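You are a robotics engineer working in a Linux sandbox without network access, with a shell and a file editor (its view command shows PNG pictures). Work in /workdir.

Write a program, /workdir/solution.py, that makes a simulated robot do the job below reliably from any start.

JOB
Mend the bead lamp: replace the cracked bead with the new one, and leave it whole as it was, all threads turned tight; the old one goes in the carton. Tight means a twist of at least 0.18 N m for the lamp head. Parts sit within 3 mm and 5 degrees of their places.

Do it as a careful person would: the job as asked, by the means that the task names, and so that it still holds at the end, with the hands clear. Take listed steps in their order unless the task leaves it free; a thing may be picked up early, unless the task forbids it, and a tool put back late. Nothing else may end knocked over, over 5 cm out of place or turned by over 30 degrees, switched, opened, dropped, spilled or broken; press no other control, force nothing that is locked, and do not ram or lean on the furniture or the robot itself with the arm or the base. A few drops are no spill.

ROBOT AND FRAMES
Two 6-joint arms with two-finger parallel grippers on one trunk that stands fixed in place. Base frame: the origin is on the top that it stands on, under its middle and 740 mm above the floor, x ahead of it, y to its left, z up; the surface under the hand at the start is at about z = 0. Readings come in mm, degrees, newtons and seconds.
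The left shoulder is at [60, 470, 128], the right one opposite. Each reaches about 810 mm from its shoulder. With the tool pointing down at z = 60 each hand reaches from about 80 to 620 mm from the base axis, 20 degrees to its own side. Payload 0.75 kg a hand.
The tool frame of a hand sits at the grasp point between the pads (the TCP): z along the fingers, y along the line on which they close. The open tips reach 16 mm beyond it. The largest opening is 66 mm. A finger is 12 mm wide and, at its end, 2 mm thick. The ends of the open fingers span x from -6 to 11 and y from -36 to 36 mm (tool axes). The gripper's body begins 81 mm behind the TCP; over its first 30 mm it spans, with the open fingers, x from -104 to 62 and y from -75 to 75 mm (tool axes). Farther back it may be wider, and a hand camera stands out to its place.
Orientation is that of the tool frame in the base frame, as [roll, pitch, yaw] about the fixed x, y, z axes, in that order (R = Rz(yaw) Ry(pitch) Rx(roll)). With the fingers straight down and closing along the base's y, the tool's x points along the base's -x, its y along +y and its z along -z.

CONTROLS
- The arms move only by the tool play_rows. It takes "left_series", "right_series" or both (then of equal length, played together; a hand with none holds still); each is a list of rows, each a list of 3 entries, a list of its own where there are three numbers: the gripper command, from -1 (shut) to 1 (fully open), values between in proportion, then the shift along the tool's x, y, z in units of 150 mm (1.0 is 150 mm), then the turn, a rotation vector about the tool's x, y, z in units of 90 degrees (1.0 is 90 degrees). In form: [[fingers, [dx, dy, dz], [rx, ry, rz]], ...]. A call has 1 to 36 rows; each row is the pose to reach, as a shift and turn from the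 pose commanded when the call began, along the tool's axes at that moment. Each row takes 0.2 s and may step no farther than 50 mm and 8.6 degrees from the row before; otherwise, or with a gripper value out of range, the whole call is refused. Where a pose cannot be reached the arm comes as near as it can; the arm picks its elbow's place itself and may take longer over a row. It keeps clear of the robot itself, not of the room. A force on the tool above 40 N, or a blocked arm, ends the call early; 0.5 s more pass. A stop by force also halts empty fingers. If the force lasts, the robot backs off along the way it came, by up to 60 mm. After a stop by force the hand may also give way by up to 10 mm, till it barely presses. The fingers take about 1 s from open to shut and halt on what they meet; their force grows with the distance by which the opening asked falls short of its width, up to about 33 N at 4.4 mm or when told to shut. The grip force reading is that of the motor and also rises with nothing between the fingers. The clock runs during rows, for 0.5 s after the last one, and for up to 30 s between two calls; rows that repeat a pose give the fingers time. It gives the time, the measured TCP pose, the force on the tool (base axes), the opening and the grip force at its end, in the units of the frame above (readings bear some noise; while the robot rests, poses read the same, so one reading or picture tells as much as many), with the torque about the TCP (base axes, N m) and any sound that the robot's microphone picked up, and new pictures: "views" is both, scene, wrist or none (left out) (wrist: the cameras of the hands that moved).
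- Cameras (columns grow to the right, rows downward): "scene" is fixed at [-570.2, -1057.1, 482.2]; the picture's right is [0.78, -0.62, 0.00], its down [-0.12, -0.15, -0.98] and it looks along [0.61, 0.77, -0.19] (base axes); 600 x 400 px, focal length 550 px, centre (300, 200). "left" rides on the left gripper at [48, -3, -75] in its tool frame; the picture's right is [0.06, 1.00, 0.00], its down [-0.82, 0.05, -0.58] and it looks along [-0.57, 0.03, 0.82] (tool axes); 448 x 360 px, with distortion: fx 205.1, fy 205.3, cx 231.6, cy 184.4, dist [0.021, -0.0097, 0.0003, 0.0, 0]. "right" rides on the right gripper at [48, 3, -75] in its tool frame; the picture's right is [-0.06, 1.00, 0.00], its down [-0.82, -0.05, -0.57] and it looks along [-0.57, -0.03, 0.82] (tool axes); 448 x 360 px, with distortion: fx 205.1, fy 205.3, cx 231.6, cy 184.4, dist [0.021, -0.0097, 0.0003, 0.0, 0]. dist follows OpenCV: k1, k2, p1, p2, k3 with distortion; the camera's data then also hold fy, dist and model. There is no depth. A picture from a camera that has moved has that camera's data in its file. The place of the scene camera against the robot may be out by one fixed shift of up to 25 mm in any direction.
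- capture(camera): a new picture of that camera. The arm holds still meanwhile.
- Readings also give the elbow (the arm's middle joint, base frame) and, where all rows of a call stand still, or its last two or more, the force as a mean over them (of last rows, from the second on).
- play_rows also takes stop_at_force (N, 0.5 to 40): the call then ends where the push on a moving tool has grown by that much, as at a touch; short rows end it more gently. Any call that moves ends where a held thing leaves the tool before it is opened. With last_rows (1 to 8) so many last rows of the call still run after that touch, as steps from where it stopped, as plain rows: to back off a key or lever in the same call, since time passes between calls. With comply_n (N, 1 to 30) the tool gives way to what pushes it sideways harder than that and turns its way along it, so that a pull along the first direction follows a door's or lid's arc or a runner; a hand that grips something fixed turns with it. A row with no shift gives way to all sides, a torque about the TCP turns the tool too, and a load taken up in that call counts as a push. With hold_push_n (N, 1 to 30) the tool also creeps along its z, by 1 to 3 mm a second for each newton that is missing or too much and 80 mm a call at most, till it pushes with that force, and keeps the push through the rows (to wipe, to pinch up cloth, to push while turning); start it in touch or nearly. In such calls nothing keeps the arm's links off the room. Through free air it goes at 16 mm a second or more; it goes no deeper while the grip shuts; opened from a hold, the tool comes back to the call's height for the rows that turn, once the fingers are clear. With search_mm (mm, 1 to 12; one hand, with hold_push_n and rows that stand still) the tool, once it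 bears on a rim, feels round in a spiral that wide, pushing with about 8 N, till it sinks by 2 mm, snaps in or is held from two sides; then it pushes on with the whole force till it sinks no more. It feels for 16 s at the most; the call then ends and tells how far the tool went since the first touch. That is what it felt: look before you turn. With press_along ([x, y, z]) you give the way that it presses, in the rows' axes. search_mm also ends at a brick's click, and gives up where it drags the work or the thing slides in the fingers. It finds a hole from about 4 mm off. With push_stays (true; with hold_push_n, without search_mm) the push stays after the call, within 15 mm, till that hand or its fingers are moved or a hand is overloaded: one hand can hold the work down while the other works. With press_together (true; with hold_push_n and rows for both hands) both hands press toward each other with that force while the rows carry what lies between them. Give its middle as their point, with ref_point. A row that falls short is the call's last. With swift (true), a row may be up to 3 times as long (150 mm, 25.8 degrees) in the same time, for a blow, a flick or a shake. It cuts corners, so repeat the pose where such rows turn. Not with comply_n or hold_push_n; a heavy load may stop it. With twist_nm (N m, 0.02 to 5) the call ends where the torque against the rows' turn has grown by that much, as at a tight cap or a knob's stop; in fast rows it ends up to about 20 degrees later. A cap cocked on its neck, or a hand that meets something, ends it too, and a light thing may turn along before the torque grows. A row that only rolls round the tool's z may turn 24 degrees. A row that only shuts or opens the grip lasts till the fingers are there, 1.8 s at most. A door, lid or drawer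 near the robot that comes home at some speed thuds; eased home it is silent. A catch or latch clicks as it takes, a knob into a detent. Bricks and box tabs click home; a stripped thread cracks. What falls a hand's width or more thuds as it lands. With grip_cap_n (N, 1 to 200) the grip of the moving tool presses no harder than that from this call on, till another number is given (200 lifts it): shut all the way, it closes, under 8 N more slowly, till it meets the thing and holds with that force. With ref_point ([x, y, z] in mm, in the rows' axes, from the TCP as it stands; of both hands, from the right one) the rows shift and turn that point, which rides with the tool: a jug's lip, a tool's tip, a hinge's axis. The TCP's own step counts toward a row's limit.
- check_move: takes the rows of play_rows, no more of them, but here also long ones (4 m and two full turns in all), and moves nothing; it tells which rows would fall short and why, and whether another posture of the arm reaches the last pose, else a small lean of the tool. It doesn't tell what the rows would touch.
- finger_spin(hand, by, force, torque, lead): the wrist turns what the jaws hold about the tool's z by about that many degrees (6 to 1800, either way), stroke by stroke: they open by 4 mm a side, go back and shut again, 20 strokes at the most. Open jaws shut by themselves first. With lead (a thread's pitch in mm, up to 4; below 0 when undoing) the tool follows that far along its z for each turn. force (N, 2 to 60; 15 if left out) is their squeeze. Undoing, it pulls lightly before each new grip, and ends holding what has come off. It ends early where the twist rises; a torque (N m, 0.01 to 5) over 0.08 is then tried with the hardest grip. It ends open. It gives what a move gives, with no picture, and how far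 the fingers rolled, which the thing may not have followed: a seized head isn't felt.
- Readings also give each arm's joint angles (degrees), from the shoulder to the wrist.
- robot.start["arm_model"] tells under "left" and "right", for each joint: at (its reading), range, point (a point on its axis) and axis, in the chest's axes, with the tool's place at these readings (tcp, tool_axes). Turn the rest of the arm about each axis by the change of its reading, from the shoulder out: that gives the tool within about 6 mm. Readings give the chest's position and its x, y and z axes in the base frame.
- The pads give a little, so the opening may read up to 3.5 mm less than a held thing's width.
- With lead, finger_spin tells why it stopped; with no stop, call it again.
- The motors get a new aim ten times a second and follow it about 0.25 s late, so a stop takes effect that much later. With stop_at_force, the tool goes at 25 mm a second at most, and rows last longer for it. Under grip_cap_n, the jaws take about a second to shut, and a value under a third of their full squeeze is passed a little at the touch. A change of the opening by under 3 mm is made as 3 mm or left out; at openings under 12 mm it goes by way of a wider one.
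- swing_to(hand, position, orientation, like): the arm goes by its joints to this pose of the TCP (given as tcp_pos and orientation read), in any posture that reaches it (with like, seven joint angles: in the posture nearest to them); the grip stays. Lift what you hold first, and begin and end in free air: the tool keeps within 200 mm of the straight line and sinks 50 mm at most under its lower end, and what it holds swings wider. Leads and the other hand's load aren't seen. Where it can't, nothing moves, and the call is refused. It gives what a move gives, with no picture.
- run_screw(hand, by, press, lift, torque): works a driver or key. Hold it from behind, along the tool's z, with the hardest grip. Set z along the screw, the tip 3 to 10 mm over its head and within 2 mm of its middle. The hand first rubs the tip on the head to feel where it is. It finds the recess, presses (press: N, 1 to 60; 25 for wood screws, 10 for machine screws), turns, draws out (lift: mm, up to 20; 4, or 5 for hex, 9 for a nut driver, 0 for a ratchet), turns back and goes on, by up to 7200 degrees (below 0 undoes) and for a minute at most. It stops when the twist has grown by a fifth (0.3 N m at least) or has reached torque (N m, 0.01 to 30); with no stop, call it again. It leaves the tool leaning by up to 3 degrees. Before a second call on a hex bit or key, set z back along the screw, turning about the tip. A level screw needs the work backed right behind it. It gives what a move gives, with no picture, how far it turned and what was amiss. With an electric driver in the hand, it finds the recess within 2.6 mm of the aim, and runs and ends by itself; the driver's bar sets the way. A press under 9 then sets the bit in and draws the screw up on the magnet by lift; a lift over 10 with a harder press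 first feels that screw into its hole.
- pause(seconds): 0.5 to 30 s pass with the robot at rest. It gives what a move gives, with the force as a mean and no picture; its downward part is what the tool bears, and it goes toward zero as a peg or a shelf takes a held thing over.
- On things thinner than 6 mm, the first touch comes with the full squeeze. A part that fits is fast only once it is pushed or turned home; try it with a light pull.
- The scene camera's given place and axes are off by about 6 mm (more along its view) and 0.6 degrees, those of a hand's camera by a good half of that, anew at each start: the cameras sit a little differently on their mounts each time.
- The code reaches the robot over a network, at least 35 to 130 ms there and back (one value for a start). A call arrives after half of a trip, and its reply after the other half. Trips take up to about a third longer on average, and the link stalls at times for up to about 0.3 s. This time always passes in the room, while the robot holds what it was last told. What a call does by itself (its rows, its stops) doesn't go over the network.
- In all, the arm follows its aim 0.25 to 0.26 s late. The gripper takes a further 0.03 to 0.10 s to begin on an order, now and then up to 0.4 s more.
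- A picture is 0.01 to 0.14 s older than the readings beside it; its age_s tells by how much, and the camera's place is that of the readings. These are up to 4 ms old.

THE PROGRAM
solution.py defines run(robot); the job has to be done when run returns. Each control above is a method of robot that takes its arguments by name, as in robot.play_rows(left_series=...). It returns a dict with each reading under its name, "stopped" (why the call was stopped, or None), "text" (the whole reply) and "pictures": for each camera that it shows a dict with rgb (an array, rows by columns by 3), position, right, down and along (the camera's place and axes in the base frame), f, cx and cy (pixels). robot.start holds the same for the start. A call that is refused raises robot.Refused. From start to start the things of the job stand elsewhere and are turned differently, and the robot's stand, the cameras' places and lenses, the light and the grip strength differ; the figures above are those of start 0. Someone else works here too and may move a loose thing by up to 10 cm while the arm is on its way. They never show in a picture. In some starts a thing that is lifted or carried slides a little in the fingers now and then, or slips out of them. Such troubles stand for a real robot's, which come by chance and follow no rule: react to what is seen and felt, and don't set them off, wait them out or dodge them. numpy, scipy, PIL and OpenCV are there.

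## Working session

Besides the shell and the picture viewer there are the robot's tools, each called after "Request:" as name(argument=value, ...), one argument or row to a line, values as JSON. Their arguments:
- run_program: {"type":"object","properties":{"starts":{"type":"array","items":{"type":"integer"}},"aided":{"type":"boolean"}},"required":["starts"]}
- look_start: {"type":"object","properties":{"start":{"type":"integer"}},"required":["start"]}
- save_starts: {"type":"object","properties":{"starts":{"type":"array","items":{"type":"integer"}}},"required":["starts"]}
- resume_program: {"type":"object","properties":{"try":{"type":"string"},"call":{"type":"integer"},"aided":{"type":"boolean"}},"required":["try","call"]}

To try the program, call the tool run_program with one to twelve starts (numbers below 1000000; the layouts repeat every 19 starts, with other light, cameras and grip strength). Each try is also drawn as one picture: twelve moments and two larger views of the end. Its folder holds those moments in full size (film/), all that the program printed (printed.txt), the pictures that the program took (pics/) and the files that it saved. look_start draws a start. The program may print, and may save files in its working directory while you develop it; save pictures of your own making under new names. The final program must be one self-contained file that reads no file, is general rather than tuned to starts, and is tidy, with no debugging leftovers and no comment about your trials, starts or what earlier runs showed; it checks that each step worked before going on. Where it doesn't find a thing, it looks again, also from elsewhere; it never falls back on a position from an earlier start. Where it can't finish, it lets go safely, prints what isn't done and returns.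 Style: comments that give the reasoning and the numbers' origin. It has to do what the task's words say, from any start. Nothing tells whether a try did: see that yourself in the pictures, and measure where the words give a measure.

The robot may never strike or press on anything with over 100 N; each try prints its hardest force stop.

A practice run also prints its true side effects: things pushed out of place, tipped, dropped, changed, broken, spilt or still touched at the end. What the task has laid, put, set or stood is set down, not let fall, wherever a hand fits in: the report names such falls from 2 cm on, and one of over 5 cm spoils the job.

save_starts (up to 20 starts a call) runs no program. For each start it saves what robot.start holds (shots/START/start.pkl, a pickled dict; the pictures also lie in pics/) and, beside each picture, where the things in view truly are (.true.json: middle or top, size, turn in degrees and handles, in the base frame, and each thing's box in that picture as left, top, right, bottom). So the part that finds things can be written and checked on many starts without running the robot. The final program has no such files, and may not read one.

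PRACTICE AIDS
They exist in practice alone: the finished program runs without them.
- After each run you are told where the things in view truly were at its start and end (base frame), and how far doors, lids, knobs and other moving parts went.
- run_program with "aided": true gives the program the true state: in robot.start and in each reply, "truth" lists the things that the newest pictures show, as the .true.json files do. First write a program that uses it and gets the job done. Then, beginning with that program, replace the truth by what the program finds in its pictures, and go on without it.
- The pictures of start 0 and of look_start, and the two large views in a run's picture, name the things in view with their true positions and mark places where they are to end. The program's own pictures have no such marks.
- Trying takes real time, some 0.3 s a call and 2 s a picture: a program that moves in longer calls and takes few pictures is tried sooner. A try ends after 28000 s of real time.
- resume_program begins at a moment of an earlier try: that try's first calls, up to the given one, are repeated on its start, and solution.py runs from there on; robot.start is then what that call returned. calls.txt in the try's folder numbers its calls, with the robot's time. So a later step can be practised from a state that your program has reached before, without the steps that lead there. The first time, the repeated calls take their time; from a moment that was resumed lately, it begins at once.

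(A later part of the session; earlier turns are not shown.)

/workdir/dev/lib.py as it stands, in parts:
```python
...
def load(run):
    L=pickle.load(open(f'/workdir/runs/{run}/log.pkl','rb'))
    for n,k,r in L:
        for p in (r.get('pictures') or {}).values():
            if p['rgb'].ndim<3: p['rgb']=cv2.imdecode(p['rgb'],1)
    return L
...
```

```bash
cd /workdir && cat src/80_finder.py src/50_eye.py src/90_run.py
```

```text
# ---------------------------------------------------------------------------
# Finding things
# ---------------------------------------------------------------------------

class Finder:
    """Looks for the lamp, the parts and the carton, and keeps the scene up to date."""

    def __init__(self, hand):
        self.hand, self.arm, self.eye, self.scene = hand, hand.arm, hand.eye, hand.scene

    def stations(self, wide=False):
        """Tool poses over everything on the table; the wide ring shows its far parts too."""
        rings = [(190, 350, 0, (75, 25, -25, -75)), (330, 330, 15, (-100, -70, -40, -5, 30, 65, 100))]
        return [pose(self.scene.base + reach * towards(angle * DEG) + height * UP, hand_axes(angle * DEG, lean * DEG))
                for reach, height, lean, angles in rings[:1 + wide] for angle in angles]

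    def search(self, near, distances):
        """Views of where a thing was last, and then of the whole table, the nearest parts first."""
        stations = self.stations(wide=True)
        if near is not None:
            for distance in distances:
                yield self.hand.look_at(near, distance)
            stations.sort(key=lambda station: norm(apply(station, np.array([-60, 0, 340])) - near))
        yield from self.hand.views_from(stations)

    def survey(self):
        """Look round, calibrate on the lamp, and find the leaflet, the new bead and the carton."""
        views = list(self.hand.views_from(self.stations()))
        tips_seen = any(self.eye.see_fingertips(view) for view in views[::-1])
        for view in views:
            view.place()
        sighting = best_of(filter(None, (self.spot_lamp(view) for view in views)))
        if sighting is None:
            self.find_lamp()
        else:
            self.scene.lamp = pose(sighting.pose[:3, 3] * [1, 1, 0])
        views += self.calibrate()
        if not tips_seen:
            any(self.eye.see_fingertips(view) for view in views[::-1])
        more = self.search(None, ())
        while True:
            for view in views:
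                view.place()
                self.scene.note_bare_table(view)
            self.scene.see_leaflet(views)
            self.scene.see_carton(views)
            if NEW_BEAD not in self.scene.loose:
                sighting = best_of(filter(None, (self.spot(view, NEW_BEAD) for view in views)))
                if sighting:
                    self.scene.loose[NEW_BEAD] = sighting.pose
            missing = [name for name, thing in (("new bead", self.scene.loose.get(NEW_BEAD)),
                                                ("carton", self.scene.carton)) if thing is None]
            view = next(more, None) if missing or self.scene.leaflet is None else None
            if view is None:
                break
            views.append(view)
        if missing:
            raise Trouble("the %s was not found" % " or the ".join(missing))

    def calibrate(self):
        """Look at the lamp with the hand rolled, leaned and off to the side; gives the views.

        Rolling tells the wrist's errors from the camera's, leaning gives the hand's length, and
        the views from the side give its roll.
        """
        self.eye.new_stand(self.scene.lamp[:3, 3] * [1, 1, 0])
        views = []
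        for aim, roll, lean in (((0, -0.2), 0, 0), ((0, -0.2), 120, 0), ((0.55, -0.25), 0, 0), ((0, -0.2), 0, 25),
                                ((-0.55, -0.25), 0, 0), ((0, -0.2), -120, 0)):
            point = raised(self.scene.lamp, self.scene.top - 50)[:3, 3]
            goals = [goal for distance in (190, 220, 170) for goal in self.hand.vantages(
                point, distance, aims=[aim], rolls=[roll], leans=[lean, lean + 12])]
            view = next(self.hand.views_from(goals), None)
            sighting = view and self.spot_lamp(view)
            if sighting and sighting.match > 0.72:
                self.eye.learn(sighting, len(self.eye.stands) - 1)
                self.scene.lamp = pose(self.eye.stands[-1])
                views.append(view)
        if len(views) < 3:
            raise Trouble("the lamp could not be seen well enough to calibrate on")
        return views

    # ----- the lamp -----

    def spot_lamp(self, view):
        """The lamp in one view: where it was last, or else anywhere. None if it isn't seen."""
        pieces, cover = lamp_pieces(self.scene.stack), self.hand.cover(view)
        sightings = []
        if self.scene.lamp is not None:
            tilt = (1 if len(self.eye.records) > 4 else 4) * DEG  # before calibration, as the readings' error
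            sightings.append(Sighting(view, pieces, pose(self.scene.lamp[:3, 3] * [1, 1, 0]), (5, 3, tilt), cover))
        if not sightings or sightings[0].match < 0.72:
            # The shade hides all that is under it; without it any wide piece may be the one in sight.
            for piece in [piece for piece in pieces if piece.radius > (80 if SHADE in self.scene.stack else 22)]:
                sightings += [Sighting(view, pieces, guess, (15, 15, 4 * DEG), cover)
                              for guess in blob_guesses(view, piece, 0)]
        return best_of(sighting for sighting in sightings if sighting.match > 0.6 and sighting.count > 50)

    def track_lamp(self, view):
        """Update the lamp's place from one view; gives how far off it was, or infinity if unseen."""
        sighting = self.spot_lamp(view)
        if sighting is None:
            return np.inf
        # The rod's top is what has to be met, so the lamp is placed by that.
        before, self.scene.lamp = self.scene.lamp, pose(apply(sighting.pose, ROD_TOP * UP) - ROD_TOP * UP)
        return 0.0 if before is None else norm((self.scene.lamp - before)[:2, 3])

    def find_lamp(self):
        near = None if self.scene.lamp is None else raised(self.scene.lamp, 100)[:3, 3]
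        for view in self.search(near, (400,)):
            if self.track_lamp(view) < np.inf:
                return
        raise Trouble("the lamp was not found")

    def seated(self, view, part, lift=0.0):
        """The sighting of a part on its own near its seat on the lamp; None if it isn't there."""
        for doubt in (3, 8):
            sighting = Sighting(view, part.pieces, raised(self.scene.seat(part), lift), (doubt, 4, 2 * DEG))
            if sighting.match > 0.5 and sighting.count > 40:
                return sighting
        return None

    def perched(self, view, part):
        """The sighting of a part that lies askew on the lamp's top; None if it doesn't."""
        top = raised(self.scene.lamp, self.scene.top)
        middle = pose((part is not SHADE) * part.half * UP)  # the shade hangs round what bears it
        guesses = [top @ pose(rotation=rot(tilt * DEG * towards(turn * DEG))) @ middle
                   for tilt in (10, 30) for turn in range(0, 360, 45)]
        rough = best_of(Sighting(view, part.pieces, guess, (6, 6, 10 * DEG)) for guess in guesses)
        sighting = sight_part(view, part, rough.pose, (3, 3, 5 * DEG))
        near = norm((sighting.pose - top @ middle)[:3, 3]) < 30
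        return sighting if near and sighting.match > 0.6 and sighting.count > 60 else None

    # ----- loose parts -----

    def plausible(self, sighting, part, known):
        """Whether a sighting is of this part lying about, and not of a drawing or of its twin."""
        place, view = sighting.pose[:3, 3], sighting.view
        bottom = place[2] - part.resting_height(sighting.pose)
        around = view.pixels(place * [1, 1, 0] + [105 * towards(angle) for angle in np.arange(0, 2 * np.pi, 0.2)])
        strayed = known is not None and norm(place - known[:3, 3]) > 40
        if part.pieces is BEAD_PIECES and strayed and view.depth(place) < 200 and cracked(sighting) != (part is OLD_BEAD):
            return False
        return (sighting.match > 0.55 and sighting.count > 15 and -15 < bottom < 45  # the lamp's foot is 30 high
                and view.shows(apply(sighting.pose, part.points)).mean() > 0.6
                and view.lookup(view.colour("table"), around).mean() > 0.15
                and self.scene.vacant(place, part) > 5 and norm(place - self.scene.base) < 850)

    def spot(self, view, part, known=None):
        """A loose part in one view: as it was last, else upright anywhere, else fallen over. None if unseen."""
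        cues = [piece for piece in part.pieces if piece.radius > part.radius / 3]
        upright = [guess for piece in cues for guess in blob_guesses(view, piece, part.half + 4)
                   if self.scene.vacant(guess[:3, 3], part) > -25]
        fallen = [pose(guess[:3, 3], rot(tilt * DEG * towards(turn * DEG))) for guess in upright for tilt in part.tilts
                  for turn in range(0, 180 if part.reversible and tilt == 90 else 360, 30)]
        best = None
        for guesses in ([known] if known is not None else [], upright, fallen):
            rough = [Sighting(view, part.pieces, guess, (10, 10, 8 * DEG)) for guess in guesses]
            fine = [sight_part(view, part, sighting.pose, (4, 4, 10 * DEG))
                    for sighting in sorted(rough, key=lambda sighting: -sighting.match)[:6] if sighting.match > 0.25]
            best = best_of([sighting for sighting in fine if self.plausible(sighting, part, known)] + [best] * bool(best))
            if best and best.match > 0.85:
                break
        return best

    def track(self, view, part):
        """Update a loose part's pose from one view; tells whether it is still about where it was."""
        before = self.scene.loose[part]
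        sighting = sight_part(view, part, before, (4, 4, 6 * DEG))
        there = sighting.match > 0.5 and sighting.count > 30 and norm((sighting.pose - before)[:3, 3]) < 14
        if there:
            self.scene.loose[part] = sighting.pose
        return there

    def find(self, part):
        """Find a loose part, and take its pose from close by."""
        close = 130 + 1.3 * part.radius
        known = self.scene.loose.pop(part, None)
        for view in self.search(None if known is None else known[:3, 3], (close, 340)):
            sighting = self.spot(view, part, known)
            if sighting and not (view.depth(sighting.pose[:3, 3]) < 1.35 * close and sighting.match > 0.7):
                sighting = self.spot(self.hand.look_at(sighting.pose[:3, 3], close), part, known)
            if sighting:
                self.scene.loose[part] = sighting.pose
                return
        raise Trouble("the %s was not found" % part.name)

    def find_carton(self):
        for view in self.search(raised(self.scene.carton, 14)[:3, 3], (330, 450)):
            if self.scene.see_carton([view], self.hand.cover(view)):
                return
        raise Trouble("the carton was not found")

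class Wedge:
    """The last 30 mm of one open finger as the hand camera sees it, in tool axes."""

    colour, low, high = "finger", -13.5, 16.5
    CORNERS = np.array([(7.3, 0, high), (7.3, 2, high), (-2.5, 0, high), (14.8, 9.8, low), (-9.4, 0.9, low)])

    def __init__(self, side, width):
        self.points = (self.CORNERS + [0, width / 2, 0]) * [1, side, 1]


def blob_guesses(view, main, height):
    """Upright poses at this height at which one piece of a body would explain a patch of its colour."""
    middle = (main.low + main.high) / 2 * UP
    mask = ((view.colour(main.colour) - view.colour("table") > 0.5) & (view.fingers == 0)).astype(np.uint8)
    _, _, boxes, centroids = cv2.connectedComponentsWithStats(cv2.morphologyEx(mask, cv2.MORPH_OPEN, np.ones((3, 3))))
    for area, centroid in sorted(zip(boxes[1:, 4], centroids[1:].tolist()), reverse=True)[:8]:
        aim = np.array(centroid)
        for _ in range(3):
            # The patch may be cut by the picture's border or a finger, so compare like with like.
            guess = pose(view.on_level(aim, height + middle[2]) - middle)
            drawn = np.zeros(view.shape, np.uint8)
            paint(drawn, Outline(view, main, guess).polygon, 1)
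            moments = cv2.moments(drawn * (view.fingers == 0), True)
            if moments["m00"] < 100:
                break
            aim += centroid - np.array([moments["m10"], moments["m01"]]) / moments["m00"]
        else:
            if 0.3 < area / moments["m00"] < 1.8:
                yield guess


def best_of(sightings):
    return max(sightings, key=lambda sighting: sighting.match, default=None)


class Eye:
    """The hand camera. It calibrates itself and the arm from the things it sees.

    The readings come from the motors and miss the true pose by up to 6 degrees. Constant joint
    offsets and a shift of the camera on its mount explain that to about a millimetre. Every
    sighting of an upright thing on the table, or of the fingertips, tells about them.
    """

    # Spread of the unknowns, from the robot's data: joints, the mount's shift and its turn.
    DOUBT = np.r_[DEG * np.array([0.5, 2, 2, 3, 3, 3]), 4, 4, 10, DEG * np.array([0.4, 0.4, 0.4])]
    JOINT_SCATTER = 0.15 * DEG  # what constant offsets leave unexplained, at each joint

    def __init__(self, robot, arm):
        self.robot, self.arm = robot, arm
        picture = robot.start["pictures"][arm.side]
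        axes = np.transpose([picture["right"], picture["down"], picture["along"]])
        self.stated_mount = inverse(arm.pose) @ pose(picture["position"], rot(rotvec(axes)))
        self.mount = self.stated_mount
        self.balance = None
        self.records = []  # joint readings, pose seen from the camera, its covariance, stand
        self.stands = []  # places where a thing has stood untouched through some sightings
        self.errors = np.zeros(12)

    def gains(self, rgb):
        """White balance, from the first picture that shows enough of the green table."""
        if self.balance is None:
            hue, saturation, value = cv2.split(cv2.cvtColor(rgb, cv2.COLOR_RGB2HSV))
            table = (np.abs(hue - 130) < 50) & (saturation > 0.1) & (saturation < 0.4) & (value > 0.2) & (value < 0.95)
            if table.mean() < 0.1:
                return np.ones(3, np.float32)
            tint = np.median(rgb[table], axis=0)
            self.balance = TABLE_TINT * tint[1] / tint
        return self.balance

    def look(self):
        return View(self.robot.capture(camera=self.arm.side)["pictures"][self.arm.side], self)

    def see_fingertips(self, view):
        """Measure where the camera sits against the fingers; tells whether they were made out."""
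        view.fingers[:] = 0
        sighting = Sighting(view, [Wedge(side, view.width) for side in (1, -1)], view.tool, (5, 8, 0.3 * DEG))
        found = sighting.match > 0.53  # a third of the outline is the wedge's cut, which shows no edge
        if found:
            self.learn(sighting, None)
        view.place()
        return found

    def new_stand(self, position):
        self.stands.append(np.array(position, float))
        return len(self.stands) - 1

    def learn(self, sighting, stand):
        """Add a sighting of an upright thing at a stand (None: the fingertips) and calibrate anew."""
        loose = np.diag(np.array([100, 100, 100, 0.5, 0.5]) ** -2.0)
        floor = np.diag(np.array([0.2, 0.2, 0.4, 0.1 * DEG, 0.1 * DEG]) ** 2)  # errors of the shapes
        self.records.append((sighting.view.read, inverse(sighting.view.camera) @ sighting.pose,
                             np.linalg.inv(sighting.information + loose) + floor, stand))
        if self.calibrate()[-1] > 80 and stand is not None:  # far beyond chance: the thing was moved
            self.records[-1] = self.records[-1][:3] + (self.new_stand(sighting.pose[:3, 3] * [1, 1, 0]),)
            self.calibrate()

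    def misfits(self, unknowns):
        mount = self.stated_mount @ pose(unknowns[6:9], rot(unknowns[9:12]))
        tools = self.arm.chain(np.array([record[0] for record in self.records]) + unknowns[:6])[0]
        rows = []
        for tool, (_, seen, _, stand) in zip(tools, self.records):
            body = tool if stand is None else pose([*unknowns[12 + 2 * stand:14 + 2 * stand], self.stands[stand][2]])
            error = inverse(tool @ mount @ seen) @ body
            rows.append([*error[:3, 3], -error[1, 2], error[0, 2]])
        return np.array(rows)

    def calibrate(self):
        """Least squares over all sightings; gives each one's squared misfit in units of its spread."""
        unknowns = np.r_[self.errors, np.ravel([stand[:2] for stand in self.stands])]
        prior = np.r_[self.DOUBT ** -2, np.full(len(unknowns) - 12, 1e-6)]
        for round_ in range(5):
            misfits = self.misfits(unknowns)
            jacobians = np.stack([(self.misfits(unknowns + 1e-4 * step) - misfits) / 1e-4
                                  for step in np.eye(len(unknowns))], -1)
            normal, gradient = np.diag(prior), np.r_[prior[:12] * unknowns[:12], 0 * prior[12:]]
            surprises = []
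            for misfit, jacobian, record in zip(misfits, jacobians, self.records):
                joints = jacobian[:, :6] * self.JOINT_SCATTER
                weight = np.linalg.inv(record[2] + joints @ joints.T)
                surprises.append(misfit @ weight @ misfit)
                if round_ > 1:  # a sighting that disagrees with the rest counts for less
                    weight /= 1 + surprises[-1] / 15
                normal = normal + jacobian.T @ weight @ jacobian
                gradient = gradient + jacobian.T @ weight @ misfit
            unknowns -= np.linalg.solve(normal, gradient)
        self.covariance = np.linalg.inv(normal)
        self.errors, self.arm.offsets = unknowns[:12], unknowns[:6]
        self.mount = self.stated_mount @ pose(unknowns[6:9], rot(unknowns[9:12]))
        for stand, place in zip(self.stands, unknowns[12:].reshape(-1, 2)):
            stand[:2] = place
        return surprises


def run(robot):
    Job(robot).run()
```

```bash
cd /workdir && cat src/40_vision.py; cat dev/lib.py; cat dev/build.sh; ls dev; ls runs | tail -15
```

```text
# ---------------------------------------------------------------------------
# Seeing with the hand camera
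# ---------------------------------------------------------------------------

# Hue (middle and half-width, degrees), range of saturation and range of brightness, read from
# pictures whose colour cast has been taken out.
COLOURS = {
    "table": (122, 33, 0.10, 0.32, 0.12, 2.0),
    "teal": (183, 22, 0.35, 2.0, 0.12, 2.0),
    "blue": (230, 25, 0.35, 2.0, 0.10, 2.0),
    "pink": (335, 30, 0.14, 2.0, 0.25, 2.0),
    "orange": (22, 15, 0.30, 2.0, 0.62, 2.0),
    "brass": (45, 14, 0.50, 2.0, 0.12, 2.0),
    "cap": (45, 14, 0.50, 2.0, 0.12, 2.0),
    "card": (35, 10, 0.25, 0.72, 0.35, 2.0),
    "white": (0, 200, -1.0, 0.13, 0.45, 2.0),
    "paper": (40, 45, -1.0, 0.30, 0.35, 2.0),
    "cream": (67, 42, 0.05, 0.45, 0.45, 2.0),
    "stone": (0, 85, -1.0, 0.35, -1.0, 0.75),
    "finger": (0, 200, -1.0, 0.13, -1.0, 0.5),
}
TABLE_TINT = np.array([0.81, 1.0, 0.845], np.float32)  # the table's red, green and blue under neutral light


def soft(value, low, high, edge):
    return np.clip(0.5 + np.minimum(value - low, high - value) / edge, 0, 1)


def sample(image, pixels):
    return cv2.remap(image, pixels.astype(np.float32), None, cv2.INTER_LINEAR, borderMode=cv2.BORDER_REPLICATE)


def paint(image, polygon, value):
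    cv2.fillConvexPoly(image, np.round(np.clip(polygon, -5000, 5000) * 16).astype(np.int32), value, shift=4)


class View:
    """One picture, freed of distortion and colour cast, and the arm's readings with it."""

    def __init__(self, picture, eye):
        self.eye, self.read, self.width = eye, eye.arm.read, eye.arm.width
        self.focal = np.array([picture["f"], picture["fy"]])
        self.centre = np.array([picture["cx"], picture["cy"]])
        self.shape = picture["rgb"].shape[:2]
        lens = np.array([[picture["f"], 0, picture["cx"]], [0, picture["fy"], picture["cy"]], [0, 0, 1]])
        source = cv2.initUndistortRectifyMap(lens, np.array(picture["dist"]), None, lens, self.shape[::-1],
                                             cv2.CV_32FC2)[0]
        rgb = cv2.remap(picture["rgb"].astype(np.float32) / 255, source, None, cv2.INTER_CUBIC,
                        borderMode=cv2.BORDER_REPLICATE)
        self.rgb = cv2.GaussianBlur(np.clip(rgb, 0, 1), (0, 0), 0.6)
        self.hsv = cv2.cvtColor(self.rgb * eye.gains(self.rgb), cv2.COLOR_RGB2HSV)
        self.maps = {}
        self.place()

    def place(self):
        """Where the hand and the camera were, by the newest calibration."""
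        arm = self.eye.arm
        self.tool = arm.chain(self.read + arm.offsets)[0]
        self.camera = self.tool @ self.eye.mount
        self.fingers = np.zeros(self.shape, np.uint8)
        for side in (1, -1):
            for corners in FINGER_SHADOW:
                outline = self.pixels(apply(self.tool, (corners + [0, self.width / 2, 0]) * [1, side, 1]))
                paint(self.fingers, cv2.convexHull(outline.astype(np.float32))[:, 0], 1)
        self.fingers = cv2.dilate(self.fingers, np.ones((7, 7), np.uint8))

    def colour(self, name):
        """How well each pixel has this colour, from 0 to 1."""
        if name not in self.maps:
            middle, spread, pale, vivid, dark, bright = COLOURS[name]
            hue, saturation, value = cv2.split(self.hsv)
            self.maps[name] = (soft((hue - middle + 180) % 360 - 180, -spread, spread, 8)
                               * soft(saturation, pale, vivid, 0.06) * soft(value, dark, bright, 0.1))
        return self.maps[name]

    def pixels(self, points):
        local = apply(inverse(self.camera), points)
        return local[..., :2] / np.maximum(local[..., 2:], 8.0) * self.focal + self.centre

    def depth(self, points):
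        return (points - self.camera[:3, 3]) @ self.camera[:3, 2]

    def ray(self, pixels):
        flat = (np.asarray(pixels) - self.centre) / self.focal
        return np.concatenate([flat, np.ones_like(flat[..., :1])], -1) @ self.camera[:3, :3].T

    def on_level(self, pixels, height):
        """Where the rays through these pixels meet a level plane (far away if they never do)."""
        rays, origin = self.ray(pixels), self.camera[:3, 3]
        return origin + rays * (height - origin[2]) / np.minimum(rays[..., 2:], -1e-3)

    def shows(self, points):
        """Which points are inside the picture and not behind a finger."""
        pixels = self.pixels(points)
        inside = np.all((pixels > 5) & (pixels < np.array(self.shape[::-1]) - 6), -1) & (self.depth(points) > 15)
        between = np.abs(apply(inverse(self.tool), points)[..., 1]) < self.width / 2 + 3
        return inside & (between | (self.lookup(self.fingers, pixels) == 0))

    def silhouette(self, things):
        """Mask of what these (pieces, pose) hide, with a rim of 4 pixels."""
        mask = np.zeros(self.shape, np.uint8)
        for pieces, frame in things:
            for piece in pieces:
                if self.depth(frame[:3, 3]) > 20:
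                    paint(mask, Outline(self, piece, frame).polygon, 1)
        return cv2.dilate(mask, np.ones((9, 9), np.uint8))

    def lookup(self, image, pixels):
        x, y = np.moveaxis(np.clip(np.round(pixels), 0, np.array(self.shape[::-1]) - 1).astype(int), -1, 0)
        return image[y, x]

    def across(self, image, pixels, normals, steps):
        """Values of an image along each normal, averaged over three neighbouring lines."""
        line = pixels[:, None] + steps[:, None] * normals[:, None]
        sideways = (normals[:, ::-1] * [1, -1])[:, None]
        return sum(sample(image, line + k * sideways) for k in (-0.8, 0, 0.8)) / 3

    def edges(self, pixels, normals, inner, outer, reach):
        """How far along each normal the inner colour gives way to the outer one; nan if it doesn't."""
        steps = np.arange(-reach - 3, reach + 3.1, 0.5)
        inside = self.across(self.colour(inner) - self.colour(outer), pixels, normals, steps)
        change = (inside[:, :-12] + inside[:, 2:-10] - inside[:, 10:-2] - inside[:, 12:]) / 2
        rgb = self.across(self.rgb, pixels, normals, steps)
        slope = norm(rgb[:, 7:-5] - rgb[:, 5:-7], axis=2)
        steps = steps[6:-6]
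        # The change of colour picks the edge; the steepest slope places it within the pixel.
        merit = np.clip(change + 0.15, 0, 0.8) * slope / (slope + 0.15) * np.exp(-0.4 * (steps / reach) ** 2)
        merit[:, 1:-1] *= (slope[:, 1:-1] >= slope[:, :-2]) & (slope[:, 1:-1] >= slope[:, 2:])
        best, rows = 1 + merit[:, 1:-1].argmax(1), np.arange(len(pixels))
        before, peak, after = (slope[rows, best + k] for k in (-1, 0, 1))
        offsets = steps[best] + 0.25 * (before - after) / np.minimum(before - 2 * peak + after, -1e-6)
        return np.where((merit[rows, best] > 0.03) & (peak > 0.025), offsets, np.nan)


# Two convex lumps that cover what one finger hides (tool axes, y from its inner face).
FINGER_SHADOW = [np.array([(7.3, 0, 16.5), (7.3, 2, 16.5), (-2.5, 0, 16.5), (17, 12, -20), (-18, 0, -52), (-18, 40, -52)]),
                 np.array([(17, 12, -20), (20, 70, -22), (-18, 0, -58), (-18, 70, -58), (20, 20, -58)], float)]


class Outline:
    """The silhouette of one piece at a pose, as a polygon and as points every 3 pixels."""

    def __init__(self, view, piece, frame):
        self.piece = piece
        points = apply(frame, piece.points)
        pixels = view.pixels(points)
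        hull = cv2.convexHull(pixels.astype(np.float32), returnPoints=False)[:, 0]
        self.polygon = pixels[hull]
        sides = np.roll(self.polygon, -1, 0) - self.polygon
        length = norm(sides, axis=1) + 1e-9
        total = np.r_[0, np.cumsum(length)]
        count = int(np.clip(total[-1] / 3, 16, 160))
        marks = (np.arange(count) + 0.5) * total[-1] / count
        side = np.searchsorted(total, marks) - 1
        share = ((marks - total[side]) / length[side])[:, None]
        self.points = (1 - share) * points[hull[side]] + share * points[np.roll(hull, -1)[side]]
        self.pixels = view.pixels(self.points)
        self.normals = (sides / length[:, None])[side, ::-1] * [1, -1]
        # Of two pieces on one axis, the one nearer the camera's height hides the other.
        height = apply(inverse(frame), view.camera[:3, 3])[2]
        self.distance = max(piece.low - height, height - piece.high, 0)


class Sighting:
    """The pose of a body of revolution that best explains a picture's edges.

    guess is its pose so far, doubt how far that may be off: (sideways, along its axis, tilt).
    cover lists the (pieces, pose) of things in front of it, and mark is a point of the body
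    with the pixel at which it has been seen.
    """

    def __init__(self, view, pieces, guess, doubt, cover=(), mark=None):
        self.view, self.pieces, self.pose = view, pieces, guess
        self.hidden = view.silhouette(cover)
        self.information, self.match, self.count = np.zeros((5, 5)), 0.0, 0
        prior = np.diag(np.array(doubt, float)[[0, 0, 1, 2, 2]] ** -2)
        scale = view.focal[0] / max(view.depth(guess[:3, 3]), 60)
        reach = int(np.clip(2.5 * doubt[0] * scale, 4, 24))
        change = np.zeros(5)
        for reach in [r for r in (24, 18, 13, 9, 6, 4, 4) if r <= reach] + [3, 2, 2]:
            points, normals, targets, self.count = self.gather(reach)
            if len(points) < 12:
                self.match = 0.0
                return
            found = len(points)
            if mark:  # it counts as eight edge points each way
                points = np.vstack([points, [mark[0]] * 16])
                normals = np.vstack([normals, np.tile(np.eye(2), (8, 1))])
                targets = np.vstack([targets, [mark[1]] * 16])
            for _ in range(3):
                misfit, jacobian = self.misfit(points, normals, targets)
                # Neighbouring edge points err together, so each counts as if it were 1 px off or more.
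                spread = max(reach / 4, 0.5)
                weights = 1 / (1 + (misfit / spread) ** 2) ** 2 / (2 * spread) ** 2
                weights[found:] = 1 / (2 * spread) ** 2
                self.information = jacobian.T @ (jacobian * weights[:, None])
                step = -np.linalg.solve(self.information + prior, jacobian.T @ (weights * misfit) + prior @ change)
                change += step
                self.pose = self.pose @ pose(step[:3], rot([step[3], step[4], 0]))
            self.match = np.sum(np.abs(misfit[:found]) < max(1, 0.6 * scale)) / self.count
        self.covariance = np.linalg.inv(self.information + prior)

    def gather(self, reach):
        """Edge points found near the visible outlines, and how many were looked for."""
        view = self.view
        outlines = sorted((Outline(view, piece, self.pose) for piece in self.pieces), key=lambda o: -o.distance)
        self.labels = np.zeros(view.shape, np.uint8)
        for label, outline in enumerate(outlines, 1):
            paint(self.labels, outline.polygon, label)
        self.colours = ["table"] + [outline.piece.colour for outline in outlines]
        found, count = [np.zeros((0, 7))], 0
        for label, outline in enumerate(outlines, 1):
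            pixels, normals = outline.pixels, outline.normals
            behind = view.lookup(self.labels, pixels + 2.5 * normals)
            visible = (view.shows(outline.points) & (view.lookup(self.hidden, pixels) == 0) & (behind < label)
                       & (view.lookup(self.labels, pixels - 2.5 * normals) == label))
            for other in np.unique(behind[visible]):
                if self.colours[other] != self.colours[label]:
                    chosen = visible & (behind == other)
                    offsets = view.edges(pixels[chosen], normals[chosen], self.colours[label], self.colours[other],
                                         reach)
                    found.append(np.c_[apply(inverse(self.pose), outline.points[chosen]), normals[chosen],
                                       pixels[chosen] + offsets[:, None] * normals[chosen]][~np.isnan(offsets)])
                    count += chosen.sum()
        found = np.vstack(found)
        return found[:, :3], found[:, 3:5], found[:, 5:], count

    def misfit(self, points, normals, targets):
        """Distances (pixels) from the found edges, and how they change with the pose."""
        view = self.view
        frame = inverse(view.camera) @ self.pose
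        local = apply(frame, points)
        depth = np.maximum(local[:, 2:], 8.0)
        flat, scaled = local[:, :2] / depth, normals * view.focal
        slope = (np.c_[scaled, -np.sum(scaled * flat, 1)] / depth) @ frame[:3, :3]
        return (np.sum((flat * view.focal + view.centre - targets) * normals, 1),
                np.c_[slope, np.cross(points, slope)[:, :2]])



# Turns of up to a right angle, 3 degrees apart: the ways a hole can lie against the line of sight.
FACINGS = np.array([rot(DEG * np.array([x, y, 0])) for x in range(-90, 91, 3) for y in range(-90, 91, 3)
                    if np.hypot(x, y) <= 90])
MOUTH_DEPTH = 1.0  # the dark bore, 5.4 mm in radius, begins this far down a chamfer


def mouth_scores(view, part, centre, frames):
    """For each turn of a bead, how far the picture speaks for (or against) a dark mouth there."""
    value = np.ascontiguousarray(view.hsv[..., 2])

    def brightness(radius):
        ring = Piece(None, [(radius, part.half - MOUTH_DEPTH)]).points[::6]
        return np.sort(sample(value, view.pixels(centre + ring @ np.swapaxes(frames, 1, 2))), axis=1)
    # Shade and glints change one side of a ring only. A mouth is 30 to 80 percent darker than its rim.
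    contrast = 1 - brightness(3.6).mean(1) / (brightness(9.5)[:, 2] + 0.02)
    sight = view.camera[:3, 3] - centre
    return (contrast - 0.15) * np.clip(4 * (frames[:, :, 2] @ sight - part.half) / norm(sight), 0, 1)


def flat_scores(view, part, centre, holes):
    """For each way of a round bead's hole, how well its outline with the flats lies on edges."""
    sight = view.camera[:3, 3] - centre
    slant = np.arcsin(part.radius / norm(sight))
    outward = Piece(None, [(np.cos(slant), np.sin(slant))]).points @ swing(UP, sight).T
    rays = part.radius * outward - sight
    # Where a flat cuts into the ball's outline, the outline lies this angle behind the ball's own.
    out, along = np.abs(holes @ outward.T), np.abs(holes @ rays.T) / norm(rays, axis=1)
    behind = np.arccos(part.half / np.maximum(part.radius * np.hypot(out, along), part.half)) - np.arctan2(along, out)
    outline = centre + part.radius * np.cos(np.maximum(behind, 0))[..., None] * outward
    slope = np.sqrt(sum(cv2.Scharr(view.rgb, -1, *way, scale=1 / 16) ** 2 for way in ((1, 0), (0, 1))).sum(2))
    return sample(slope / (slope + 0.06), view.pixels(outline)).mean(1)


def sight_part(view, part, guess, doubt):
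    """A sighting of a loose part. The round outlines of bead and spindle leave the axis nearly free."""
    sighting = Sighting(view, part.pieces, guess, doubt)
    centre, ball = sighting.pose[:3, 3], part.pieces is BEAD_PIECES
    if not (ball or part is SPINDLE) or sighting.match < 0.2 or view.depth(centre) < 2 * part.radius:
        return sighting
    frames = swing(UP, view.camera[:3, 3] - centre) @ FACINGS
    holes = frames[:, :, 2]
    mouths = mouth_scores(view, part, centre, frames)
    scores = mouths + 2 * flat_scores(view, part, centre, holes) if ball else mouths
    best = scores.argmax()
    hole = (np.maximum(0, scores - scores[best] + 0.08) * (holes @ holes[best] > 0.96)) @ holes
    guess = pose(centre, swing(UP, hole))
    if mouths[best] > 0.15:
        mouth = (part.half - MOUTH_DEPTH) * UP
        return Sighting(view, part.pieces, guess, (2, 2, 10 * DEG), mark=(mouth, view.pixels(apply(guess, mouth))))
    return Sighting(view, part.pieces, guess, (2, 2, 1 * DEG)) if ball else sighting


def cracked(sighting):
    """Whether a bead seen from close by shows the cream lines of a crack; they cover 2 to 4 percent of it."""
    view = sighting.view
    face = np.zeros(view.shape, np.uint8)
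    paint(face, Outline(view, Piece(None, arc(22, 22, -80, 80)), sighting.pose).polygon, 1)
    return np.sum(view.colour("cream") * face) > 0.007 * face.sum()
import pickle,glob,sys,os,time
for _f in sorted(glob.glob('/workdir/src/[1-8]*.py')): exec(compile(open(_f).read(),_f,'exec'))
np.set_printoptions(precision=2,suppress=True,linewidth=200)
def load(run):
    L=pickle.load(open(f'/workdir/runs/{run}/log.pkl','rb'))
    for n,k,r in L:
        for p in (r.get('pictures') or {}).values():
            if p['rgb'].ndim<3: p['rgb']=cv2.imdecode(p['rgb'],1)
    return L
class Fake:
    def __init__(s,start): s.start=start
def things(r):
    T=r['truth']; T=T['things'] if isinstance(T,dict) else T
    return {t['name']:t for t in T}
def grid(ims,cols):
    h=max(i.shape[0] for i in ims); w=max(i.shape[1] for i in ims); rows=(len(ims)+cols-1)//cols
    W=np.zeros((h*rows,w*cols,3),np.uint8)
    for k,i in enumerate(ims): W[(k//cols)*h:(k//cols)*h+i.shape[0],(k%cols)*w:(k%cols)*w+i.shape[1]]=i if i.ndim==3 else i[...,None]
    return W
def views(run,eye=None):
    L=load(run); rb=Fake(L[0][2]); a=Arm(rb,'left'); eye=eye or Eye(rb,a); out=[]; a=eye.arm
    for n,k,r in L[1:]:
        if 'left_tcp_pos' in r: a.take_readings(r)
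        p=(r.get('pictures') or {}).get('left')
        if p is not None:
            v=View(p,eye); v.truth=things(r) if r.get('truth') else {}; out.append(v)
    return eye,out
def overlay(v,sights=(),s=2,text='',fingers=False,pts=True):
    im=cv2.resize(np.ascontiguousarray((v.rgb[:,:,::-1]*255).astype(np.uint8)),None,fx=s,fy=s,interpolation=cv2.INTER_CUBIC)
    f=lambda uv:np.round(((uv+.5)*s-.5)*8).astype(np.int32)
    for S in sights:
        for pc in S.pieces: cv2.polylines(im,[f(np.clip(Outline(v,pc,S.pose).polygon,-3000,3000))],True,(255,0,255),1,cv2.LINE_AA,3)
        if pts:
            P,N,U,c=S.gather(2)
            for u in U: cv2.circle(im,tuple(int(x) for x in f(u)),8,(255,255,0),-1,cv2.LINE_AA,3)
    if fingers:
        for c in cv2.findContours(v.fingers,0,1)[0]: cv2.polylines(im,[f(c[:,0].astype(float))],True,(0,255,255),1,cv2.LINE_AA,3)
    cv2.putText(im,text,(4,14),0,.5,(0,0,0),3); cv2.putText(im,text,(4,14),0,.5,(255,255,255),1)
    return im
RUNS=lambda p:sorted(os.path.basename(f) for f in glob.glob(f'/workdir/runs/{p}_*'))
def polydist(poly,U):
    d=np.roll(poly,-1,0)-poly; n=d[:,::-1]*[1,-1]/(norm(d,axis=1)[:,None]+1e-9)
    return ((U[:,None]-poly[None])*n[None]).sum(2).max(1)
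def shape_opt(build,x0,items,sig,rounds=4,doubt=(2,3,2*DEG),prior5=None):
    "items: list of [view, pose, key]; build(x,key,view)->pieces"
    x=np.array(x0,float); x0=x.copy(); sig=np.array(sig,float)
    for it in range(rounds):
        Hs=np.diag(sig**-2.); g=(x-x0)/sig**2; R=[];Ms=[]
        for item in items:
            v,T,key=item[:3]; P=build(x,key,v); S=Sighting(v,P,T,doubt if len(item)<4 else item[3]); Ms.append(S.match)
            if S.match<.25: continue
            item[1]=S.pose; pts,N,U,c=S.gather(3 if it==0 else 2); _,Jp=S.misfit(pts,N,U)
            D=lambda P:np.stack([polydist(Outline(v,p,S.pose).polygon,U) for p in P])
            D0=D(P); own=np.abs(D0).argmin(0); ii=np.arange(len(U)); r=D0[own,ii]
            Js=np.stack([(D(build(x+np.eye(len(x))[k]*.2,key,v))[own,ii]-r)/.2 for k in range(len(x))],1)
            w=1/(1+(r/(1 if it<2 else .5))**2)**2; J=np.c_[Js,-Jp]; H=J.T@(J*w[:,None]); b=J.T@(w*r); n=len(x)
            H[n:,n:]+=np.diag(np.array(doubt if len(item)<4 else item[3])[[0,0,1,2,2]]**-2.)*(prior5 or .01)
            K=H[:n,n:]@np.linalg.inv(H[n:,n:]); Hs+=H[:n,:n]-K@H[n:,:n]; g+=b[:n]-K@b[n:]; R.append(r)
        x-=np.linalg.solve(Hs,g); R=np.concatenate(R); print(it,'med|r| %.3f'%np.median(np.abs(R)),'match %.3f'%np.mean(Ms),x)
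    print('sd',np.sqrt(np.diag(np.linalg.inv(Hs))))
    return x

import io,zlib
_PARTS = {p.name: p for p in (OLD_BEAD, NEW_BEAD, DISC, SPINDLE, HEAD, SHADE)}
TN={'new bead': 'bead', 'cracked bead': 'cracked bead', 'disc': 'pink disc', 'spindle': 'blue spindle', 'lamp head': 'lamp head', 'shade': 'dome shade'}
class _U(pickle.Unpickler):
    def persistent_load(s, n): return _PARTS[n]
def restore(job,blob):
    for n, d in _U(io.BytesIO(zlib.decompress(blob))).load().items(): (job if n == 'job' else getattr(job, n)).__dict__.update(d)
def looks(run,only=None):
    "yields (call, job in its state then, view, truth)"
    L=load(run); S=pickle.load(open(f'/workdir/runs/{run}/states.pkl','rb')); job=Job(Fake(L[0][2]))
    for k in S:
        if isinstance(k,tuple) and (only is None or k[1] in only):
            restore(job,S[k]); r=L[k[1]][2]
            yield k[1],job,View(r['pictures']['left'],job.eye),(things(r) if r.get('truth') else {})
def job_at(run,n):
    L=load(run); job=Job(Fake(L[0][2])); restore(job,pickle.load(open(f'/workdir/runs/{run}/states.pkl','rb'))[n]); return job
#!/bin/sh
# dev build: [run call] resumes with the state saved at that step of that run; $3 = extra python
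cd /workdir; cat src/*.py dev/trace.py dev/harness.py > solution.py
[ -n "$1" ] && echo "RESTORE = ('$1', $2)" >> solution.py
[ -n "$3" ] && echo "$3" >> solution.py
python3 -m py_compile solution.py
base0.py
build.sh
c1.py
e1.py
e2.py
e3.py
e4.py
e5.py
ed.py
entries.py
fit0.py
harness.py
jumps.py
kin0.py
lib.py
mont.py
replay.py
src_014
tr.sh
trace.py
trb.sh
truth.py
vt.py
015_start54
015_start55
015_start56
016_start21
016_start40
016_start57
016_start58
016_start59
016_start60
016_start61
016_start62
016_start63
016_start64
016_start65
016_start78
```

```bash
cd /workdir && cat dev/trace.py dev/harness.py dev/tr.sh dev/trb.sh; cat runs/016_start60/printed.txt | tail -20; dev/trb.sh 016_start60 12 3 2 | cut -c1-220
```

```text
# ---- development tracing (not part of the final program) ----
import functools as _ft
_T = {'new bead': 'bead', 'cracked bead': 'cracked bead', 'disc': 'pink disc', 'spindle': 'blue spindle', 'lamp head': 'lamp head', 'shade': 'dome shade'}
_LOG = []
def _say(*a):
    _LOG.append('[%d %.0f] ' % (ROBOT.n, ROBOT.clock) + ' '.join(str(np.round(x, 2).tolist()) if isinstance(x, (np.ndarray, float, np.floating)) else str(x) for x in a))
def _true(name):
    t = ROBOT.thing(_T.get(name, name))
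    return '-' if t is None else '%s t%s' % (t.get('centre'), t.get('tilt'))
def _desc(a):
    if isinstance(a, Part): return a.name
    if isinstance(a, Sighting): return 'S(%.2f n%d %s ax%s)' % (a.match, a.count, np.round(a.pose[:3, 3], 1).tolist(), np.round(a.pose[:3, 2], 3).tolist())
    if isinstance(a, np.ndarray): return np.round(a[:3, 3] if a.shape == (4, 4) else a, 1).tolist() if a.size <= 3 or a.shape == (4, 4) else '.'
    if isinstance(a, (float, np.floating)): return round(float(a), 2)
    if isinstance(a, (bool, np.bool_, int, str)) or a is None: return a
    return '.'
def _wrap(cls, name, extra=None, enter=False):
    f = getattr(cls, name)
    @_ft.wraps(f)
    def g(self, *a, **k):
        if enter: _say('>>', name, *[_desc(x) for x in a])
        try: r = f(self, *a, **k)
        except Trouble as e:
            _say('  !!', name, e); raise
        if not enter: _say('  ', name, *[_desc(x) for x in a], *['%s=%s' % (i, _desc(x)) for i, x in k.items()], '->', _desc(r), *(extra(self, r, *a) if extra else ()))
        return r
    setattr(cls, name, g)
for _n in 'fetch pick_up park set_down discard straddle take_off thread enter crown unscrew tighten check recover lift_off retrieve unload comes_off'.split(): _wrap(Job, _n, enter=True)
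for _n in 'survey calibrate find find_lamp find_carton'.split(): _wrap(Finder, _n, enter=True)
_at = lambda s, *a: ('at', s.arm.pose[:3, 3], 'F', s.arm.force)
_wrap(Hand, 'slide', _at); _wrap(Hand, 'feel_for_hole', _at); _wrap(Hand, 'press', _at); _wrap(Hand, 'travel', lambda s, *a: ('q', np.round(s.arm.q / DEG)) + _at(s)[:2]); _wrap(Hand, 'shut_on', lambda s, *a: ('w', s.arm.width))
_wrap(Finder, 'perched', lambda s, r, v, p: (_true(p.name),))
_wrap(Arm, 'settle', lambda s, *a: ('at', s.pose[:3, 3]))
_wrap(Hand, 'measure_hold', lambda s, *a: (s.hold[:3, 3], 'ax', s.hold[:3, 2], 'at', s.load_pose[:3, 3], _true(s.held.name)))
_wrap(Finder, 'spot_lamp', lambda s, *a: (_true('lamp foot'),)); _wrap(Finder, 'spot', lambda s, r, v, p, *a: (_true(p.name),))
_wrap(Finder, 'seated', lambda s, r, v, p, *a: (_true(p.name),)); _wrap(Finder, 'track', lambda s, r, v, p: (s.scene.loose[p][:3, 3], s.scene.loose[p][:3, 2], _true(p.name)))
_wrap(Job, 'turn_head', lambda s, *a: ('turned', s.turned / DEG, 'M', s.arm.torque[2], 'at', s.arm.pose[:3, 3], 'F', s.arm.force, _true('lamp foot'), (ROBOT.thing('lamp foot') or {}).get('yaw'), _true('lamp head')))
_wrap(Scene, 'match', lambda s, r, *a: (r[0][:2, 3], bearing(r[0][:3, 0]) / DEG, float(r[1]), float(r[2])))
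_wrap(Eye, 'calibrate', lambda s, r: (s.errors[:6] / DEG, s.errors[6:9], 'chi', np.round(r)[-8:], 'sd', np.sqrt(np.diag(s.covariance))[:6] / DEG))
_Sinit = Sighting.__init__
def _sinit(s, *a, **k):
    _Sinit(s, *a, **k)
    if __import__('sys')._getframe(1).f_code.co_name == 'check': _say('   check', _desc(s), _true('lamp foot'), _true('shade'))
Sighting.__init__ = _sinit


# ---- development harness (not part of the final program) ----
import pickle as _pickle, time as _time, traceback as _tb, copyreg as _cr, io as _io
class _End(BaseException): pass
_PARTS = {p.name: p for p in (OLD_BEAD, NEW_BEAD, DISC, SPINDLE, HEAD, SHADE)}
class _P(_pickle.Pickler):
    def persistent_id(s, o): return o.name if isinstance(o, Part) else None
class _U(_pickle.Unpickler):
    def persistent_load(s, n): return _PARTS[n]
_MEMBERS = ('arm', 'eye', 'scene', 'hand', 'finder')
def _state(job):
    objs = dict(job=job, **{m: getattr(job, m) for m in _MEMBERS})
    d = {n: {k: v for k, v in o.__dict__.items() if k not in _MEMBERS + ('robot', 'cells')} for n, o in objs.items()}
    b = _io.BytesIO(); _P(b).dump(d); return __import__('zlib').compress(b.getvalue())
def _restore(job, blob):
    for n, d in _U(_io.BytesIO(__import__('zlib').decompress(blob))).load().items(): (job if n == 'job' else getattr(job, n)).__dict__.update(d)
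_STATES = {}; _step = Job.step; _init = Job.__init__
def _st(job):
    _STATES[ROBOT.n] = _state(job); _say('== step', [p.name for p in job.scene.stack], 'held', job.hand.held and job.hand.held.name)
    if globals().get('UNTIL') and UNTIL(job): raise _End()
    return _step(job)
def _in(job, robot):
    global JOB
    _init(job, robot); JOB = job
    if globals().get('RESTORE'):
        _restore(job, _pickle.load(open('/workdir/runs/%s/states.pkl' % RESTORE[0], 'rb'))[RESTORE[1]]); job.clear_other_arm = lambda: None
        if globals().get('AFTER'): AFTER(job)
Job.step = _st; Job.__init__ = _in; _look = Eye.look
def _lk(eye):
    v = _look(eye); _STATES['look', ROBOT.n] = _state(JOB); return v
Eye.look = _lk
_state0 = _state
def _state(job):
    job.__dict__.pop('clear_other_arm', None); return _state0(job)
class _Logged:
    def __init__(s, robot):
        s._r = robot; s.start = robot.start; s.Refused = robot.Refused; s.n = 0; s.clock = 0; s.replay = []; s.log = None
        if globals().get('REPLAY'):
            s.replay = _pickle.load(open('/workdir/runs/%s/log.pkl' % REPLAY[0], 'rb'))[:REPLAY[1] + 1]; s.start = s._unpack(s.replay[0][2])
        if globals().get('RESTORE'):
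            s.log = _pickle.load(open('/workdir/runs/%s/log.pkl' % RESTORE[0], 'rb'))[:RESTORE[1] + 1]; s.start = s._unpack(s.log[0][2]); s.n = RESTORE[1]
        s.log = s.log or [('start', {}, s._pack(s.start))]; s.truth = s.log[-1][2].get('truth')
    def _pack(s, r):
        r = dict(r)
        if r.get('pictures'): r['pictures'] = {c: dict(p, rgb=cv2.imencode('.png', p['rgb'])[1]) for c, p in r['pictures'].items()}
        return r
    def _unpack(s, r):
        r = dict(r)
        if r.get('pictures'): r['pictures'] = {c: dict(p, rgb=cv2.imdecode(p['rgb'], 1)) for c, p in r['pictures'].items()}
        return r
    def __getattr__(s, name):
        def call(**k):
            s.n += 1
            if s.clock > globals().get('LIMIT', 1500): _say('TIME LIMIT'); raise _End()
            if s.n < len(s.replay):
                n0, k0, r = s.replay[s.n]
                if n0 != name or set(k0) != set(k):
                    _say('REPLAY DIVERGED', n0, name, list(k0), list(k)); raise _End()
                s.log.append(s.replay[s.n])
                if 'refused' in r: raise s.Refused(r['refused'])
                r = s._unpack(r)
            else:
                if globals().get('OFFLINE'): raise _End()
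                try: r = getattr(s._r, name)(**k)
                except s.Refused as e:
                    s.log.append((name, k, {'refused': str(e)})); _say('REFUSED', name, e); raise
                s.log.append((name, k, s._pack(r)))
            s.truth = r.get('truth', s.truth); s.clock = r.get('clock', s.clock)
            if r.get('stopped'): _say('     STOP:', r['stopped'][:170])
            extra = [l for l in r['text'].split('\n') if 'sound' in l.lower() or 'heard' in l.lower()]
            if extra: _say('     SOUND', extra)
            return r
        return call
    def thing(s, name):
        T = s.truth
        if T is None: return None
        T = T['things'] if isinstance(T, dict) else T
        for t in T:
            if t['name'] == name: return t
_inner = run
def run(robot):
    global ROBOT
    ROBOT = _Logged(robot); t0 = _time.time()
    try: _inner(ROBOT)
    except _End: print('ended at', ROBOT.n)
    except BaseException: _tb.print_exc(file=__import__('sys').stdout)
    finally:
        print('real %.0f s, cpu %.0f s, clock %.0f, calls %d, pictures %d' % (_time.time() - t0, _time.process_time(), ROBOT.clock, ROBOT.n, sum(n == 'capture' for n, k, r in ROBOT.log)))
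        d = '/tmp/' if globals().get('OFFLINE') else ''
        open(d + 'trace.txt', 'w').write('\n'.join(_LOG) + '\n'); _pickle.dump(_STATES, open(d + 'states.pkl', 'wb'))
        if not d: _pickle.dump(ROBOT.log, open('log.pkl', 'wb'))
#!/bin/bash
# tr.sh RUN a b : condensed trace
grep -v "spot_lamp\|spot \.\|calibrate" /workdir/runs/$1/trace.txt | sed 's/travel .* -> \(.*\) q/travel \1 q/; s/, /,/g; s/  */ /g; s/\.0\([],]\)/\1/g; s/-> None //; s/the commanded pose now.*//' | awk -v a=$2 -v b=$3 '{n=substr($1,2)+0; if(n>=a&&n<=b)print}' | cut -c1-${4:-170}
#!/bin/bash
# trb.sh RUN [before] [after] [max]: the trace round each trouble
sed 's/travel .* -> \(.*\) q/travel \1 q/; s/, /,/g; s/  */ /g; s/\.0\([],]\)/\1/g; s/-> None //; s/the commanded pose now.*//' /workdir/runs/$1/trace.txt | grep -v "calibrate \|settle" | grep -m${4:-1} -B${2:-12} -A${3:-6} ">> recover" | cut -c1-190
Trouble: there is no free spot for the disc
Trouble: there is no free spot for the disc
Trouble: there is no free spot for the disc
Trouble: there is no free spot for the disc
Not done: the new bead is not on the lamp; the disc is not on the lamp; the spindle is not on the lamp; the lamp head is not on the lamp; the shade is not on the lamp; the cracked bead is not in the carton
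real 385 s, cpu 7 s, clock 245, calls 142, pictures 39
[122 208] >> straddle disc .
[126 218] travel [213.5,204.4,200.5] q [60,-10,107,0,84,-0] at [212.93,207.64,198.05]
[127 218] spot_lamp . -> S(0.89 n236 [211.7,206.8,1.1] ax[0.001,-0.001,1]) [213,211,85] t0
[129 222] slide [212.8,204.9,127.1] 14.0 -> True at [214.21,203.05,125.26] F [0.2,-0.5,2.7]
[130 222] seated . disc -> S(0.90 n129 [212.3,206.7,114.8] ax[-0.007,0.016,1]) [213,211,115] t0
[132 224] shut_on disc [212.3,206.7,114.8] -> True w 54.0
[132 224] >> lift_off
[133 228] slide [212.6,206.4,205.2] 14.0 -> True at [211.87,207.3,204.76] F [-0.1,-0.3,-4]
[134 228] measure_hold -> . [1.16,-0.07,12.09] ax [0.01,-0,-1] at [211.19,208.22,192.67] [213,213,192] t0
[134 228] == step ['cracked bead'] held disc
[134 228] >> park
[134 228] !! park there is no free spot for the disc
[134 228] >> recover
[135 229] slide [211.9,207.3,205.1] 14.0 -> True at [211.96,207.2,205.17] F [-0.6,-0.4,-3.6]
[135 229] == step ['cracked bead'] held disc
[135 229] >> park
[135 229] !! park there is no free spot for the disc
[135 229] >> recover
[135 229] >> park
[135 229] !! park there is no free spot for the disc
[135 229] !! recover there is no free spot for the disc
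```

```bash
cd /workdir && ls runs/016_start60 runs/016_start60/film; python3 -c "
import pickle
S=pickle.load(open('runs/016_start60/states.pkl','rb'))
print([k for k in S if not isinstance(k,tuple)])"
```

```text
runs/016_start60:
calls.txt
film
film.png
log.pkl
pics
printed.txt
solution.py
states.pkl
trace.txt

runs/016_start60/film:
00_0s.png
01_20s.png
02_37s.png
03_51s.png
04_74s.png
05_95s.png
06_114s.png
07_134s.png
08_160s.png
09_179s.png
10_211s.png
11_245s.png
[0, 22, 30, 40, 52, 90, 101, 111, 122, 134, 135]
```

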